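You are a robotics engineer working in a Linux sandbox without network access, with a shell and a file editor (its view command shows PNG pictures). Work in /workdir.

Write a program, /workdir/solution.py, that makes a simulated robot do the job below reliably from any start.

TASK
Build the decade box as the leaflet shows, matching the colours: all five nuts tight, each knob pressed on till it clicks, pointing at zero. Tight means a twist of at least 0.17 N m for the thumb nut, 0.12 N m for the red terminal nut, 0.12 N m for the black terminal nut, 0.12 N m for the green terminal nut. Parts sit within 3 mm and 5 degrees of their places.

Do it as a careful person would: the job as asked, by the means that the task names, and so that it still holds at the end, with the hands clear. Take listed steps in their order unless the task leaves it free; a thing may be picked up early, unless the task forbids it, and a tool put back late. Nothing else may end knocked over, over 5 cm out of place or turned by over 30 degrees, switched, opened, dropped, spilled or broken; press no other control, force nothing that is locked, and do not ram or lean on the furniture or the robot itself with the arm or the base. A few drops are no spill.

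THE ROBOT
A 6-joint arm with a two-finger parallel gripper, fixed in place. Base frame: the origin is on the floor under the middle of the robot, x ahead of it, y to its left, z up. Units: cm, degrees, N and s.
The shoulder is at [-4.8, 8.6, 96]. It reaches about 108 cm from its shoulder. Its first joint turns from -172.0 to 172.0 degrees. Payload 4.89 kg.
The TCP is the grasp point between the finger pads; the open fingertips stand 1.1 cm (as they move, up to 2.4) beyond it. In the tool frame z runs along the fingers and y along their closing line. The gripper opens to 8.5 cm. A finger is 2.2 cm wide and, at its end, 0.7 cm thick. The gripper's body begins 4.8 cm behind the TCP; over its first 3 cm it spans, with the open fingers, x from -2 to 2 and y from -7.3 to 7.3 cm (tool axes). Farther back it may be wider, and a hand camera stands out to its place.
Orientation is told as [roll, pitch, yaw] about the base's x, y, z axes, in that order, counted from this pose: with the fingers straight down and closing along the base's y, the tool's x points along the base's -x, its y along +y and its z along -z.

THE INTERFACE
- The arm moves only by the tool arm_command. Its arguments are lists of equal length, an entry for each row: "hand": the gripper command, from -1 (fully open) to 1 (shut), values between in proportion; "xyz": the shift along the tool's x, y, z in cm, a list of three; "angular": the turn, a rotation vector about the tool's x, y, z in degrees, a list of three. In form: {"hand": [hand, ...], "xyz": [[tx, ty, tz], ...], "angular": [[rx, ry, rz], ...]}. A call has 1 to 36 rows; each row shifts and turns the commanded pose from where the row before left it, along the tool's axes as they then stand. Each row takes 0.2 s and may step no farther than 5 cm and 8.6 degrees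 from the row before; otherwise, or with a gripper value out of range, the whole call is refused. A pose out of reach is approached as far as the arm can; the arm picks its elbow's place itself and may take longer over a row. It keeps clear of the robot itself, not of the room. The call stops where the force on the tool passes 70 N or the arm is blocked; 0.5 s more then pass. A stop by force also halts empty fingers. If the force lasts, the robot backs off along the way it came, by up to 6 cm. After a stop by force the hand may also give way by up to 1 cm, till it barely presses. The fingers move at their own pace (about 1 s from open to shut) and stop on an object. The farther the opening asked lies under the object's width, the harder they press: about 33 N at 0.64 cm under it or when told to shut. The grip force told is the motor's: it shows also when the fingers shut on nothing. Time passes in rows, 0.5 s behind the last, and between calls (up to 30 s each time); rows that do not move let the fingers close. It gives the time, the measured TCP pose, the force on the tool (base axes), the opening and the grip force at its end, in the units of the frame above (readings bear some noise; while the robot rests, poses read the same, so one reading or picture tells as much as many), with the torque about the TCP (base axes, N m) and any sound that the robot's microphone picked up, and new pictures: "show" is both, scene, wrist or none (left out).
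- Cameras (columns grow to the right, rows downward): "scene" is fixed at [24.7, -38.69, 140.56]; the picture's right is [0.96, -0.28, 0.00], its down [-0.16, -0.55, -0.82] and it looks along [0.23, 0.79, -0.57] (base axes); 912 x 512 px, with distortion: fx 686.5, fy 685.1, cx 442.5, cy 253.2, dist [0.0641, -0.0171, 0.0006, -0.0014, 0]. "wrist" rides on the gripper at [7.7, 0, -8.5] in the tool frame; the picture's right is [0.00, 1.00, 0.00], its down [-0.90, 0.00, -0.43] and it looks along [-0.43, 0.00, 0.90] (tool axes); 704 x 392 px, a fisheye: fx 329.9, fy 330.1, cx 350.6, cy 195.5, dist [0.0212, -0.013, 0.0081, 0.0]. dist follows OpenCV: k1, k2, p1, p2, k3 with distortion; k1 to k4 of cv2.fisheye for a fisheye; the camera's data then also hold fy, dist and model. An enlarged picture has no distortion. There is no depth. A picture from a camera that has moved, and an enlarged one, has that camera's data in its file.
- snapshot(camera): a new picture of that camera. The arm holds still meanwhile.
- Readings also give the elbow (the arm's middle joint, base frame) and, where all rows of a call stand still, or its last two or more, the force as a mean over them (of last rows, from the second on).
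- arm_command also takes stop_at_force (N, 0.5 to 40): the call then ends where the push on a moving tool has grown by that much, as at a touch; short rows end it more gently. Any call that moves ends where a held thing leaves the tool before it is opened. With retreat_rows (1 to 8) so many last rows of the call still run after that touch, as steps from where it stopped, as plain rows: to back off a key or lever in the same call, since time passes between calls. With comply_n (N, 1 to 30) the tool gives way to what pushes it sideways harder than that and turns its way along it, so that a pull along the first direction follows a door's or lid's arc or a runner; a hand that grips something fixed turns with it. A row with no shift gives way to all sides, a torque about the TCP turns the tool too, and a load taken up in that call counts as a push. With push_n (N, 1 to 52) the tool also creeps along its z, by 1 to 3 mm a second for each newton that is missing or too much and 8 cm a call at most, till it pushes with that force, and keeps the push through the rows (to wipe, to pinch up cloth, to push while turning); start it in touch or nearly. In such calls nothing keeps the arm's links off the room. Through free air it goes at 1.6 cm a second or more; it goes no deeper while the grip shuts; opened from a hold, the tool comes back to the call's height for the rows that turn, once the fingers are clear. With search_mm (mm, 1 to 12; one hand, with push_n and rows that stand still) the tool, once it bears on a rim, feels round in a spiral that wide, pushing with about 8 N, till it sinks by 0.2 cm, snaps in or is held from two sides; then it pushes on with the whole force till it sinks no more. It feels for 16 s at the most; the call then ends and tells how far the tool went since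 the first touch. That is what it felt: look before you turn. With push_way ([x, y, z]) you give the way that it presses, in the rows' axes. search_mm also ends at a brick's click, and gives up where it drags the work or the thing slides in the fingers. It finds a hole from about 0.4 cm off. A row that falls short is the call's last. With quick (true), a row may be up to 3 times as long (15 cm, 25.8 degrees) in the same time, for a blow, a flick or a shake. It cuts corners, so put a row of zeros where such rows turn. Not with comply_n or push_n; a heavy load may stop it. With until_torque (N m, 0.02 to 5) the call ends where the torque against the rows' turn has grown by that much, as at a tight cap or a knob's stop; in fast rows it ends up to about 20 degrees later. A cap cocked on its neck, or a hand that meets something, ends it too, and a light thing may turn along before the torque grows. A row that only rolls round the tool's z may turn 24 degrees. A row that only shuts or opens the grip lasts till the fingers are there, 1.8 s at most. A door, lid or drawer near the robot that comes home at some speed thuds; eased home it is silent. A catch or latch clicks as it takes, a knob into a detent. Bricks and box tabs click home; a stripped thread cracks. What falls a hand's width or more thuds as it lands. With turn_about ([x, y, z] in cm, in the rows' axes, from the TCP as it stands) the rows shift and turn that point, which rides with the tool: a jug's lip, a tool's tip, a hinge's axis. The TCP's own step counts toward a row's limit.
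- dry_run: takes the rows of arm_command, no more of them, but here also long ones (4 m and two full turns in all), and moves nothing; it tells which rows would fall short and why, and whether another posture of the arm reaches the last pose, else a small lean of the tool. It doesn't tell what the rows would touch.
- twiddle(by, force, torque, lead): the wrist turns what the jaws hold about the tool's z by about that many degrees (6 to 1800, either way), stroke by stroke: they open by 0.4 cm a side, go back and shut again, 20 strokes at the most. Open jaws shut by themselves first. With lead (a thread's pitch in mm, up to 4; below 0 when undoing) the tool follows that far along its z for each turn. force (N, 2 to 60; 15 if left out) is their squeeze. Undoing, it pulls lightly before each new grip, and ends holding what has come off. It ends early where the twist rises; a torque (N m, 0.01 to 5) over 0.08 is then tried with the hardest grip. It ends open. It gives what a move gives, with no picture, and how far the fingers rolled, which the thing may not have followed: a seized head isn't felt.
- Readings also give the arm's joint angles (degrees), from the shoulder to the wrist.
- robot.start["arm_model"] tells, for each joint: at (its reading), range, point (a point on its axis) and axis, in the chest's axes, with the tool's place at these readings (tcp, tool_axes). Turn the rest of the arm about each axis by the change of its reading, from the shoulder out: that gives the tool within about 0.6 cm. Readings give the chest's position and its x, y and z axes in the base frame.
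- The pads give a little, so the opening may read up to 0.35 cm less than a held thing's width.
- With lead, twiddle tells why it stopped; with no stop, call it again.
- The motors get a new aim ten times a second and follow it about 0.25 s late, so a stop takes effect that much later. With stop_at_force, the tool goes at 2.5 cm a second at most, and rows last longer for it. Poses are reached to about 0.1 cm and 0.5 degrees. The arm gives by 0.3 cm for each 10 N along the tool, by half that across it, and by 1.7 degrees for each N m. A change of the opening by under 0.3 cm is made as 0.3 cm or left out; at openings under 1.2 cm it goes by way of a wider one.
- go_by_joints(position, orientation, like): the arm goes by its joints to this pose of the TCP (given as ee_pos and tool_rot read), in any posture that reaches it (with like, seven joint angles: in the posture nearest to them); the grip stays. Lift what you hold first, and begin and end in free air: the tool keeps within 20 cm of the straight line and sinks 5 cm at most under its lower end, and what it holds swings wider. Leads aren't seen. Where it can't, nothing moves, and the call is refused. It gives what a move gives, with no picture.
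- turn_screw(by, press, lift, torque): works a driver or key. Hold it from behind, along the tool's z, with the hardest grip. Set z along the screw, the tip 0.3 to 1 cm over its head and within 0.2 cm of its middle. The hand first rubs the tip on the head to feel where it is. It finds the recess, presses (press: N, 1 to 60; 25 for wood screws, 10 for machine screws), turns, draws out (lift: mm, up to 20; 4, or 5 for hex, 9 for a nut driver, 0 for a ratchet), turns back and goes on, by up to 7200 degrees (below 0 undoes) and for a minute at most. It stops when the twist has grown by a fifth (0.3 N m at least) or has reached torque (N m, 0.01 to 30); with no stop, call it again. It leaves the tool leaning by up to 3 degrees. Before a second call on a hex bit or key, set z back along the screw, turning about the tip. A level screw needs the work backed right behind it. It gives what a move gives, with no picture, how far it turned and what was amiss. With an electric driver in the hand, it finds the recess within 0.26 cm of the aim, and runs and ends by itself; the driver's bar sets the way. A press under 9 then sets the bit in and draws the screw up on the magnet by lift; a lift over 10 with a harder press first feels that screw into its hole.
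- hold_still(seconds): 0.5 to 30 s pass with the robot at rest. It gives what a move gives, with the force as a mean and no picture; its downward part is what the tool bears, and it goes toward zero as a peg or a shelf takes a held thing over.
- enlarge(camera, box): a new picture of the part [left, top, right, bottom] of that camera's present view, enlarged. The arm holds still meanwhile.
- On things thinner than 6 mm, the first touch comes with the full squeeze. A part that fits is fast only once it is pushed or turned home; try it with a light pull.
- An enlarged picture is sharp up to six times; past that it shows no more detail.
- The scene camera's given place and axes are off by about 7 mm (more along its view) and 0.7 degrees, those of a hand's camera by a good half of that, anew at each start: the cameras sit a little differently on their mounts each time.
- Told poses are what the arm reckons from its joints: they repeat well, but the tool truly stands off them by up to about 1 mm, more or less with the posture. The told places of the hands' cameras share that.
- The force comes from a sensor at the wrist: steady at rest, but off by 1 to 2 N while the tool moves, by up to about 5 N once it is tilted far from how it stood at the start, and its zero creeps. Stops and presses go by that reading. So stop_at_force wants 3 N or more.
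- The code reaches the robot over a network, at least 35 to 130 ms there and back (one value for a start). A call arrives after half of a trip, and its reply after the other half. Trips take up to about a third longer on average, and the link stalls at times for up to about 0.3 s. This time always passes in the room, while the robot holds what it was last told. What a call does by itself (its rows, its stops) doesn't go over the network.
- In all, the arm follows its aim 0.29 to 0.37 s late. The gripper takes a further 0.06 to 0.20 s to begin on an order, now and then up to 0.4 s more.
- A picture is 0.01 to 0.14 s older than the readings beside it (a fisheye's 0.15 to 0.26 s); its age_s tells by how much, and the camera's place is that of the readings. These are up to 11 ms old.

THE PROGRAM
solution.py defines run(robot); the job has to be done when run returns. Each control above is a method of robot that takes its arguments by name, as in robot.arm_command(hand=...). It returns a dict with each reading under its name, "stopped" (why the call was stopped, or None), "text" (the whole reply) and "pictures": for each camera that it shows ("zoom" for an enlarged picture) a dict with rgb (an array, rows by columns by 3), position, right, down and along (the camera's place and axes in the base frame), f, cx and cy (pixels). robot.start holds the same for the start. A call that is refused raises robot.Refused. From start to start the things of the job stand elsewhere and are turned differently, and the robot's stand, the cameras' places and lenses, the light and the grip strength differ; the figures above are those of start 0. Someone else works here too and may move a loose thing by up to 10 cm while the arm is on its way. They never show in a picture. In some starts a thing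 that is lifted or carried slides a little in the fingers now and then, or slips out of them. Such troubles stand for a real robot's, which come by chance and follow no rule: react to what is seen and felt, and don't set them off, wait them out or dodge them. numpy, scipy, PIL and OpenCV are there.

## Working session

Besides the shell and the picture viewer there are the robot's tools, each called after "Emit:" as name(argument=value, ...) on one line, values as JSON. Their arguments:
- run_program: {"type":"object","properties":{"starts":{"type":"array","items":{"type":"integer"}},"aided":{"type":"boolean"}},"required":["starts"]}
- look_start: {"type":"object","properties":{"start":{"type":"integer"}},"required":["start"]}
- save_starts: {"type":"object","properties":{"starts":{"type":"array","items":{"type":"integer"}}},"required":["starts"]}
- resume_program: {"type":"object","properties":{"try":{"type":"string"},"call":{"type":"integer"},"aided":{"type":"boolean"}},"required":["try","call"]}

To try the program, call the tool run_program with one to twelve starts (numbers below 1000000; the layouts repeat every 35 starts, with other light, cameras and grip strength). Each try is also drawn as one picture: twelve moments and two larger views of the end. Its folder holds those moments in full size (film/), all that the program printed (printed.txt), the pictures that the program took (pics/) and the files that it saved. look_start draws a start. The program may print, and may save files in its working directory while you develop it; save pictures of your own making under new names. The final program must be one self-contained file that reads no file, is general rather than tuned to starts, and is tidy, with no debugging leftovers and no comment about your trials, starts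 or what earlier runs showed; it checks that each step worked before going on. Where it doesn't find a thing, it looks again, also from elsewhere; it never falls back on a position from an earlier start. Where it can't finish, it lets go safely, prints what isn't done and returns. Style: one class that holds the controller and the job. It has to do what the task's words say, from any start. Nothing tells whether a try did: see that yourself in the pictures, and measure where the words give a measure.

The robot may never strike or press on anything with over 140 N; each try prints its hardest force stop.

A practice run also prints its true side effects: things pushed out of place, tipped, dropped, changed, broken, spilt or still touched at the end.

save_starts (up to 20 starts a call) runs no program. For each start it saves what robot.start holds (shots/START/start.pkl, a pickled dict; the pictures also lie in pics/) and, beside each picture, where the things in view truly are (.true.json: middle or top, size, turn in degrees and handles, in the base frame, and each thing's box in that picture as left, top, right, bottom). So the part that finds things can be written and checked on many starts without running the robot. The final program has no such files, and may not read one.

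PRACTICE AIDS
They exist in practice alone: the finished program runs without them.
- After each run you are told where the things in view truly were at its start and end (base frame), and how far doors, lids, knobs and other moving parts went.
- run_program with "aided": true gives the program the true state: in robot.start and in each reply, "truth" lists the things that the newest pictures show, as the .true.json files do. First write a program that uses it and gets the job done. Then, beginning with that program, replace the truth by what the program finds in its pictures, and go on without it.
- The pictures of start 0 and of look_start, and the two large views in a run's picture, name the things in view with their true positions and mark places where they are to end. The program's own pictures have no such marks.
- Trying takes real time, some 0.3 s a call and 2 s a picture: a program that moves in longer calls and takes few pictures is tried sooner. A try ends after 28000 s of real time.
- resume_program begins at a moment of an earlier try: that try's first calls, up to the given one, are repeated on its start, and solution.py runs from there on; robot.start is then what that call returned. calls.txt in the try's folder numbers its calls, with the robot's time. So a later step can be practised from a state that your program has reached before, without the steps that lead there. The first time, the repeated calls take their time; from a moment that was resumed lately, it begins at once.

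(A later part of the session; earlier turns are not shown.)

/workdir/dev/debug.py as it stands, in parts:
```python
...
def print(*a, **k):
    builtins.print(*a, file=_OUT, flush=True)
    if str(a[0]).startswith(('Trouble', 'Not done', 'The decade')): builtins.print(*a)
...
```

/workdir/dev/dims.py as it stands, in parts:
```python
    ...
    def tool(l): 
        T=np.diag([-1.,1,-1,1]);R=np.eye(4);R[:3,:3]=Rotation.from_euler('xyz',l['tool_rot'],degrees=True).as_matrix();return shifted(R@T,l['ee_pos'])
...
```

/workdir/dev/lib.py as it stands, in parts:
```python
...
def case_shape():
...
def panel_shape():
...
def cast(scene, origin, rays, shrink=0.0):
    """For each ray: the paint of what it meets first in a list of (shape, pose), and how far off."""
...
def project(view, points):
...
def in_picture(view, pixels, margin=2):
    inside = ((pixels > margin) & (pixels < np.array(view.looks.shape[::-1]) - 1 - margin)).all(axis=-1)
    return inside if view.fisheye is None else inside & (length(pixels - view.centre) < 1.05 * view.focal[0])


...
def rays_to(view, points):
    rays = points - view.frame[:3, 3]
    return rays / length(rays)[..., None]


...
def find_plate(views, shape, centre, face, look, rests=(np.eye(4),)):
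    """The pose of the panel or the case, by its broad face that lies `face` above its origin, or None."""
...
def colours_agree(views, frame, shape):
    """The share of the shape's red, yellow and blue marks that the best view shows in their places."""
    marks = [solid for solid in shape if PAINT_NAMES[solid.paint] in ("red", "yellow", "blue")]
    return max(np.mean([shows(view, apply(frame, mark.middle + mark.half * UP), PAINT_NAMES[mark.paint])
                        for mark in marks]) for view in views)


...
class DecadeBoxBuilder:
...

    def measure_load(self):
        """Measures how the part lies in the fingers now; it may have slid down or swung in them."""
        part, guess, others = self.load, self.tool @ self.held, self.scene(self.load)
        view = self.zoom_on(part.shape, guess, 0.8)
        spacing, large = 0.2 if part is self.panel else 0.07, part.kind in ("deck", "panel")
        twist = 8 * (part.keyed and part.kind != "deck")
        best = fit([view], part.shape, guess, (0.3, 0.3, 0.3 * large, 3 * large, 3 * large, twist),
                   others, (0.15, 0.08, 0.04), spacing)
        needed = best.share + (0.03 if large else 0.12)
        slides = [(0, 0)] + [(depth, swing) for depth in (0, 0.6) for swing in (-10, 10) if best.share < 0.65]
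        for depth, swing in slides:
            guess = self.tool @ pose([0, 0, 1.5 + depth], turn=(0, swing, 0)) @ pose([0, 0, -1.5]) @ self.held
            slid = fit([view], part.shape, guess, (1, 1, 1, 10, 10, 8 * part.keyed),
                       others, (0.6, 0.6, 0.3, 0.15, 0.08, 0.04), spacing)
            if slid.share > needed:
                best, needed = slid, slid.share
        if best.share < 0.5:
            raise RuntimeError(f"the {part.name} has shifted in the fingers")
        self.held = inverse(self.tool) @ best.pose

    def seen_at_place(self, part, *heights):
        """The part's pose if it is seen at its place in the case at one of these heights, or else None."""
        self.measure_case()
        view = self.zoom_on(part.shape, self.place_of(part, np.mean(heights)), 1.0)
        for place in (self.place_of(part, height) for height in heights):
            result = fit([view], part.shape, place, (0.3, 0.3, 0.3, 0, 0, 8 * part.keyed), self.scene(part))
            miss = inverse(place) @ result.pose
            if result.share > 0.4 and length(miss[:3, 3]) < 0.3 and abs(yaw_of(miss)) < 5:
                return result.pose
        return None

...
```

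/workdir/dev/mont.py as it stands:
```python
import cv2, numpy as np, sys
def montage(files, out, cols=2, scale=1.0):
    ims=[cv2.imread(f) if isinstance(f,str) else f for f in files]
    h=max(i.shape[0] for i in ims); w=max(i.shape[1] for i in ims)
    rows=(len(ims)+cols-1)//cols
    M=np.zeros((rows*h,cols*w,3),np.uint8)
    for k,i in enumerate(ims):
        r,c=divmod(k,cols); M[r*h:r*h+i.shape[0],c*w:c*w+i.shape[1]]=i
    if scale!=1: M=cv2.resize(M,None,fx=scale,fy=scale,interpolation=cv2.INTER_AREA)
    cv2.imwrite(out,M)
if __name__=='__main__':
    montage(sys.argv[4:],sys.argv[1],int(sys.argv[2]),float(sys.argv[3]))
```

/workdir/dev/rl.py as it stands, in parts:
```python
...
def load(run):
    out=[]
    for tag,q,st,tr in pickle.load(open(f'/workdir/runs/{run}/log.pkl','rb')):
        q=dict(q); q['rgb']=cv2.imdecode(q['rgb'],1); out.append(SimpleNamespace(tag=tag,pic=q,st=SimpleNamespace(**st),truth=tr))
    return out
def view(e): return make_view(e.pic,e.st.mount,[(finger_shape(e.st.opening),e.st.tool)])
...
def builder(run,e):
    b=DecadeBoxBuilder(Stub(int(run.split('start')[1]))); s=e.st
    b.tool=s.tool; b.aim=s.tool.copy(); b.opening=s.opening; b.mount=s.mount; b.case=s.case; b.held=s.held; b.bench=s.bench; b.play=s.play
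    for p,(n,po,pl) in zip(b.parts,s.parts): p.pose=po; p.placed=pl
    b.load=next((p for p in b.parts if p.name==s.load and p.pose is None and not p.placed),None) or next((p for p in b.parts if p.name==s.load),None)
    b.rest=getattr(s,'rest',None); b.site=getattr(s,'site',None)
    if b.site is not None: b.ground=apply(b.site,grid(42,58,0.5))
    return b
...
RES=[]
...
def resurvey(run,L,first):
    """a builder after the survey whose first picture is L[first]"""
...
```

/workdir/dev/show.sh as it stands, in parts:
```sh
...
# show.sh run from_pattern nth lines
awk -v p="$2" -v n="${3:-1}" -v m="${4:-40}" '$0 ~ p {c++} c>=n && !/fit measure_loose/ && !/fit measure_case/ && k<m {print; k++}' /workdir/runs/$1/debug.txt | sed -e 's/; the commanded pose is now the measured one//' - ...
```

View /tmp/v.png

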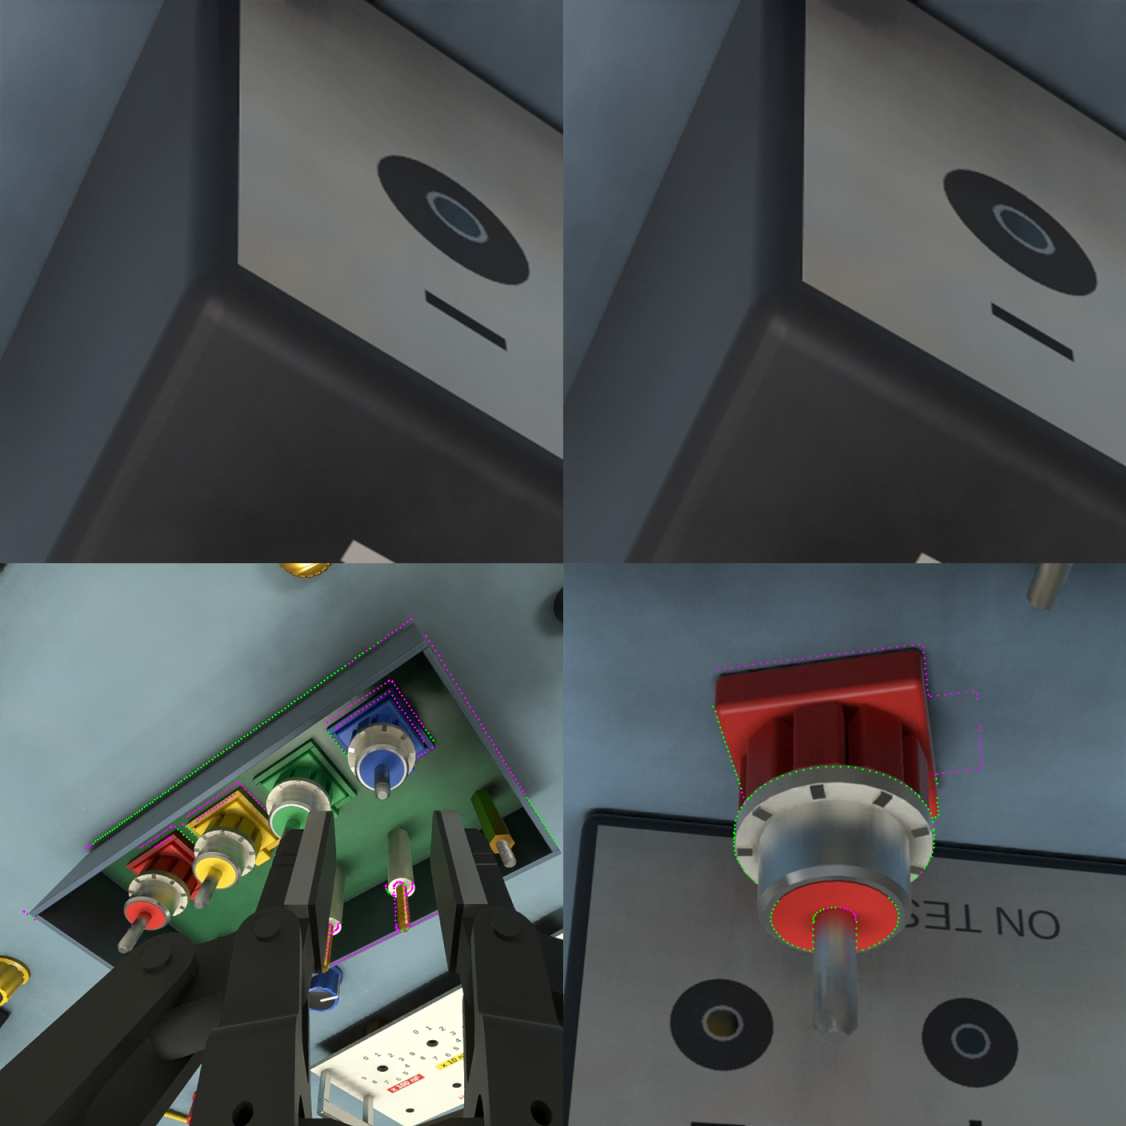

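```bash
cd /workdir/dev; cat > _a.py <<'EOF'
from rl import *
run='020_start11'; L=load(run); I=[i for i,e in enumerate(L) if e.tag=='find_panel']; print(I); ims=[]
for i in I:
    e=L[i]; v=view(e); b=builder(run,e); del RES[:]
    r=find_plate([v],b.panel.shape,np.array([*e.st.tool[:2,3],74+1.4]),0.2,'light'); print(i,e.st.tool[:3,3],r is not None,[(round(x.share,2),round(colours_agree([v],x.pose,b.panel.shape),2)) for x in RES])
    if i in I[:2]+I[-1:]:
        ims.append(e.pic['rgb'][...,::-1]); ims.append(np.array([(145,134,112),(0,0,255),(0,255,255),(0,200,0),(255,0,0),(90,70,60),(0,0,0),(255,255,255),(170,170,170)],np.uint8)[v.looks])
montage(ims,'/tmp/v.png',2,0.8)
EOF
OMP_NUM_THREADS=1 python3 _a.py
```

```text
[0, 1, 2, 3, 4, 5, 6, 7]
0 [ 53.24  38.58 103.95] False [(np.float64(0.14), np.float64(0.0)), (np.float64(0.09), np.float64(0.0)), (np.float64(0.02), np.float64(0.0)), (np.float64(0.02), np.float64(0.0))]
1 [ 32.49  54.98 103.98] False [(np.float64(0.11), np.float64(0.0)), (np.float64(0.11), np.float64(0.0)), (np.float64(0.14), np.float64(0.0)), (np.float64(0.13), np.float64(0.0))]
2 [ 65.16  15.   103.86] False [(np.float64(0.17), np.float64(0.0)), (np.float64(0.14), np.float64(0.0)), (np.float64(0.02), np.float64(0.0)), (np.float64(0.01), np.float64(0.0))]
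3 [  6.75  61.   104.04] False [(np.float64(0.16), np.float64(0.0)), (np.float64(0.15), np.float64(0.0)), (np.float64(0.17), np.float64(0.0)), (np.float64(0.47), np.float64(0.0))]
4 [ 65.99 -11.35 103.77] False [(np.float64(0.15), np.float64(0.0)), (np.float64(0.08), np.float64(0.0)), (np.float64(0.05), np.float64(0.0)), (np.float64(0.02), np.float64(0.0))]
5 [ 21.39  23.68 103.98] True [(np.float64(0.3), np.float64(0.0)), (np.float64(0.99), np.float64(0.33))]
6 [ 20.31   8.49 103.87] True [(np.float64(0.22), np.float64(0.0)), (np.float64(0.86), np.float64(0.33))]
7 [ 20.1    8.55 103.9 ] True [(np.float64(0.22), np.float64(0.0)), (np.float64(0.93), np.float64(0.33))]
```

View /tmp/v.png

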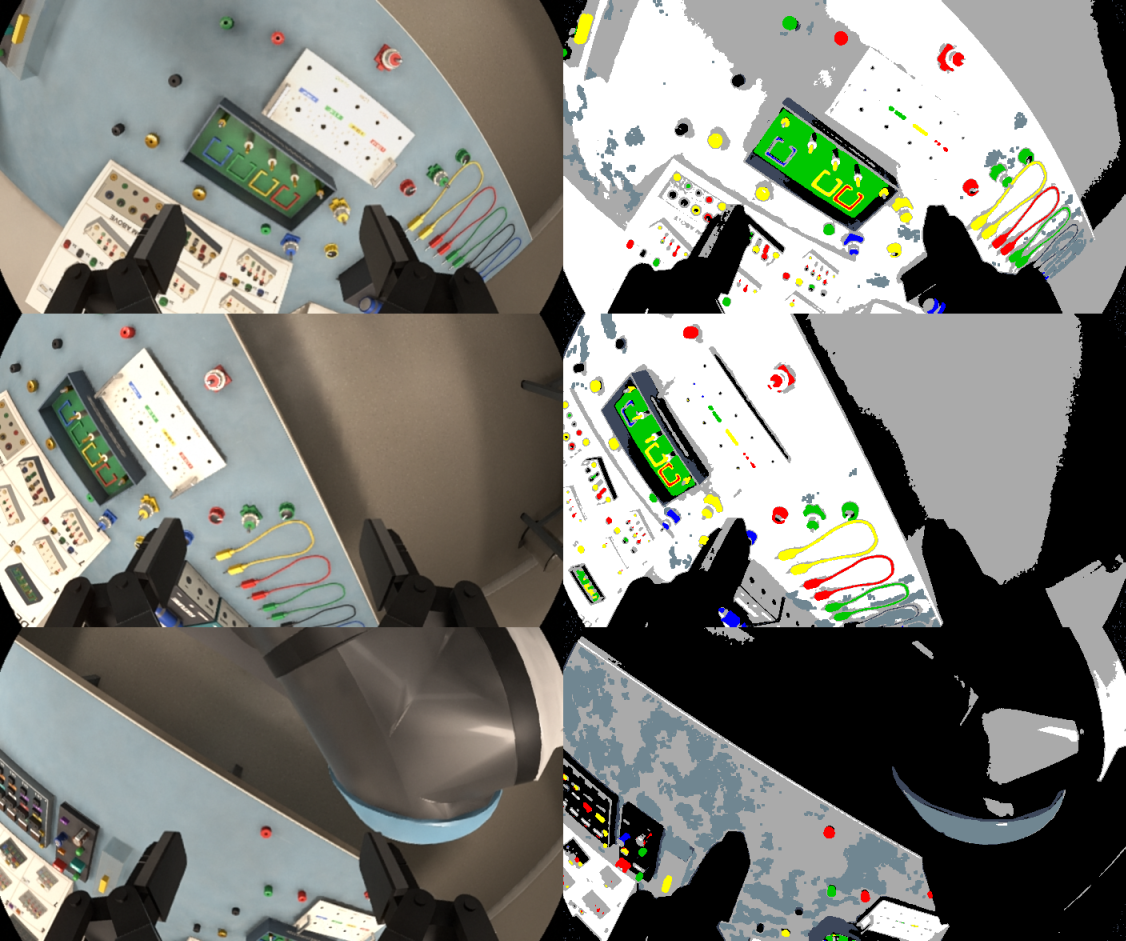

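```bash
cd /workdir/dev; python3 - <<'EOF'
import pickle
C=pickle.load(open('../runs/020_start11/calls.pkl','rb'))
for c in C[:12]:
    r=c[4]; print(c[0],c[2],r.get('time'),r.get('ee_pos'),r.get('tool_rot'),r.get('joint angles'),r.get('stopped'))
print(C[5][4]['text'][:900])
EOF
cat > mat_data.py <<'EOF'
# true mat colour for each logged picture (from the bare map), with a small copy of the picture
from rl import *
import glob
out=[]
for run in sys.argv[2:]:
    L=load(run); tags=[e.tag for e in L]
    if 'survey' not in tags: continue
    try: b=resurvey(run,L,tags.index('survey'))
    except RuntimeError as x: print(run,x); continue
    far=ndimage.distance_transform_edt(b.bare)>3; pts=b.ground[far]
    for i,e in enumerate(L):
        if e.tag in('measure_load','measure_case','seen_at_place','confirm'): continue
        v=view(e); px=project(v,pts); ok=in_picture(v,px)
        if ok.sum()>20:
            bb=builder(run,e); sc=[(case_shape(),b.case),(panel_shape(),b.panel.pose)]+v.blinds
            ok[ok]=~np.isfinite(cast(sc,v.frame[:3,3],rays_to(v,pts[ok]))[1])
        rgb=e.pic['rgb']; c=np.median(rgb[px[ok,1].astype(int),px[ok,0].astype(int)],axis=0) if ok.sum()>20 else None
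        out.append((run,i,e.tag,c,cv2.GaussianBlur(rgb.astype(np.float32),(0,0),0.6)[::4,::4].astype(np.float16)))
pickle.dump(out,open(sys.argv[1],'wb'))
EOF
(OMP_NUM_THREADS=1 python3 mat_data.py /tmp/m1.pkl 020_start{0,2,4,9,10,16,8,11,12} & OMP_NUM_THREADS=1 python3 mat_data.py /tmp/m2.pkl 020_start{13,14,17} 018_start{1,3,5,6,7,15,19}; wait); python3 - <<'EOF'
import pickle,numpy as np
D=pickle.load(open('/tmp/m1.pkl','rb'))+pickle.load(open('/tmp/m2.pkl','rb'))
for run in dict.fromkeys(d[0] for d in D):
    s=run
    for name,tags in (('whole',('survey','find_panel')),('zoom',('measure_loose','inspect'))):
        c=np.array([d[3] for d in D if d[0]==run and d[2] in tags and d[3] is not None])+4
        t=np.log(c[:,2]/c[:,0]); u=np.log(c[:,1]/c[:,0])
        s+='  %s n%d t %.2f %.2f %.2f u-.7t %.2f %.2f g %d %d'%(name,len(c),t.min(),np.median(t),t.max(),(u-.7*t).min(),(u-.7*t).max(),c[:,1].min(),c[:,1].max())
    print(s)
EOF
```

```text
1 find_panel 3.6 [53.24, 38.58, 103.95] [0.0, 0.2, 39.5] [26.6, 15.5, 0.0, 87.4, 102.7, 90.0, -12.9] None
2 find_panel 6.9 [32.49, 54.98, 103.98] [-0.2, 0.1, 64.0] [51.7, 15.5, 0.0, 87.4, 102.9, 90.2, -12.3] None
3 find_panel 11.4 [65.16, 15.0, 103.86] [0.1, -0.1, 14.3] [1.5, 15.4, 0.0, 87.7, 103.2, 89.8, -12.9] None
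4 find_panel 16.9 [6.75, 61.0, 104.04] [0.2, -0.1, 89.2] [76.5, 15.3, 0.0, 87.6, 103.0, 89.7, -12.7] None
5 find_panel 23.2 [65.99, -11.35, 103.77] [0.2, -0.2, -10.7] [-23.5, 15.5, 0.0, 87.8, 103.4, 89.7, -12.8] None
6 find_panel 27.7 [21.39, 23.68, 103.98] [0.1, 0.0, 54.8] [28.6, -34.8, 0.0, 128.8, 94.0, 89.9, -26.2] None
7 find_panel 30.3 [20.31, 8.49, 103.87] [0.2, -0.1, 35.2] [-23.5, -61.9, 0.0, 134.0, 71.9, 89.8, -58.7] None
8 find_panel 32.1 [20.1, 8.55, 103.9] [0.1, 0.0, 35.2] [-23.1, -62.2, 0.0, 134.0, 71.7, 90.0, -58.3] None
9 calibrate 34.4 [15.7, 20.56, 103.89] [0.0, 0.0, 38.9] [28.7, -46.3, 0.0, 132.3, 86.0, 90.0, -10.1] None
10 calibrate 38.0 [50.65, -1.11, 103.8] [0.2, -0.3, 41.6] [-19.1, -7.2, 0.0, 112.2, 105.0, 89.7, -60.7] None
11 calibrate 41.0 [43.67, 27.43, 104.08] [0.1, 0.0, 43.5] [19.3, -4.4, 0.0, 109.3, 104.8, 89.9, -24.2] None
12 calibrate None None None None None
time: 27.7
ee_pos: [21.39, 23.68, 103.98]
tool_rot: [0.1, 0.0, 54.8]
ft_force: [0.2, 0.1, -1.1]
torque: [0.01, 0.02, 0.01]
gripper_width: 8.51
grip_force: 0.1
joint angles: [28.6, -34.8, 0.0, 128.8, 94.0, 89.9, -26.2]
elbow: [-15.6, -11.0, 130.89]
out of reach, approached as far as the arm can: row 16 (row 16: the arm would meet the robot's body; short by 3.9 cm and 5.0 degrees)
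joints allow a turn about the tool's z of: [200.0, -140.0]
chest position: [0.01, -0.01, 96.02]
chest axes: [[1.0, 0.0001, 0.0], [-0.0001, 1.0, 0.0], [0.0, 0.0, 1.0]]
020_start0  whole n7 t 0.20 0.20 0.21 u-.7t -0.00 0.00 g 149 166  zoom n28 t 0.06 0.22 0.26 u-.7t -0.01 0.04 g 79 143
020_start2  whole n13 t 0.21 0.21 0.22 u-.7t -0.00 0.00 g 143 181  zoom n27 t 0.15 0.22 0.25 u-.7t -0.01 0.02 g 80 147
020_start4  whole n7 t 0.27 0.28 0.29 u-.7t -0.03 -0.02 g 133 160  zoom n35 t 0.16 0.29 0.35 u-.7t -0.08 0.02 g 71 130
020_start9  whole n7 t 0.19 0.20 0.21 u-.7t -0.02 -0.01 g 160 195  zoom n19 t 0.18 0.20 0.22 u-.7t -0.02 -0.01 g 108 176
020_start10  whole n59 t 0.17 0.18 0.19 u-.7t 0.01 0.02 g 142 190  zoom n7 t 0.11 0.14 0.20 u-.7t -0.01 0.02 g 89 125
020_start16  whole n19 t 0.30 0.31 0.32 u-.7t -0.02 -0.02 g 153 192  zoom n36 t 0.20 0.32 0.36 u-.7t -0.06 0.01 g 69 145
020_start8  whole n95 t 0.22 0.24 0.25 u-.7t -0.03 -0.02 g 118 192  zoom n77 t 0.13 0.23 0.29 u-.7t -0.07 -0.02 g 79 154
020_start11  whole n68 t 0.07 0.08 0.10 u-.7t 0.01 0.02 g 138 179  zoom n10 t -0.22 -0.06 0.09 u-.7t 0.02 0.11 g 76 149
020_start12  whole n95 t 0.17 0.17 0.18 u-.7t 0.03 0.04 g 155 221  zoom n74 t -0.02 0.17 0.32 u-.7t -0.04 0.11 g 91 170
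020_start13  whole n69 t 0.20 0.21 0.22 u-.7t -0.01 0.00 g 166 224  zoom n78 t -0.18 0.19 0.30 u-.7t -0.06 0.26 g 100 205
020_start14  whole n83 t 0.11 0.12 0.13 u-.7t 0.01 0.03 g 114 154  zoom n74 t -0.10 0.10 0.16 u-.7t -0.03 0.04 g 66 143
020_start17  whole n59 t 0.18 0.20 0.21 u-.7t 0.02 0.03 g 127 176  zoom n15 t 0.17 0.19 0.27 u-.7t -0.06 0.08 g 77 145
018_start1  whole n13 t 0.21 0.22 0.22 u-.7t -0.00 0.01 g 161 193  zoom n28 t 0.14 0.22 0.25 u-.7t -0.01 0.08 g 82 146
018_start3  whole n19 t 0.21 0.22 0.24 u-.7t 0.01 0.02 g 120 157  zoom n31 t 0.07 0.22 0.25 u-.7t -0.00 0.10 g 54 138
018_start5  whole n7 t 0.15 0.15 0.16 u-.7t 0.01 0.01 g 159 182  zoom n29 t 0.00 0.15 0.19 u-.7t -0.01 0.07 g 67 149
018_start6  whole n7 t 0.25 0.25 0.25 u-.7t 0.00 0.01 g 174 206  zoom n21 t 0.22 0.26 0.29 u-.7t -0.00 0.02 g 94 172
018_start7  whole n13 t 0.10 0.11 0.12 u-.7t 0.03 0.04 g 155 206  zoom n22 t 0.00 0.12 0.14 u-.7t 0.02 0.09 g 92 157
018_start15  whole n13 t 0.19 0.20 0.21 u-.7t -0.00 0.01 g 154 187  zoom n20 t 0.12 0.20 0.22 u-.7t -0.02 0.04 g 78 147
018_start19  whole n13 t 0.19 0.19 0.20 u-.7t 0.01 0.02 g 132 162  zoom n29 t 0.08 0.19 0.23 u-.7t -0.00 0.06 g 62 128
```

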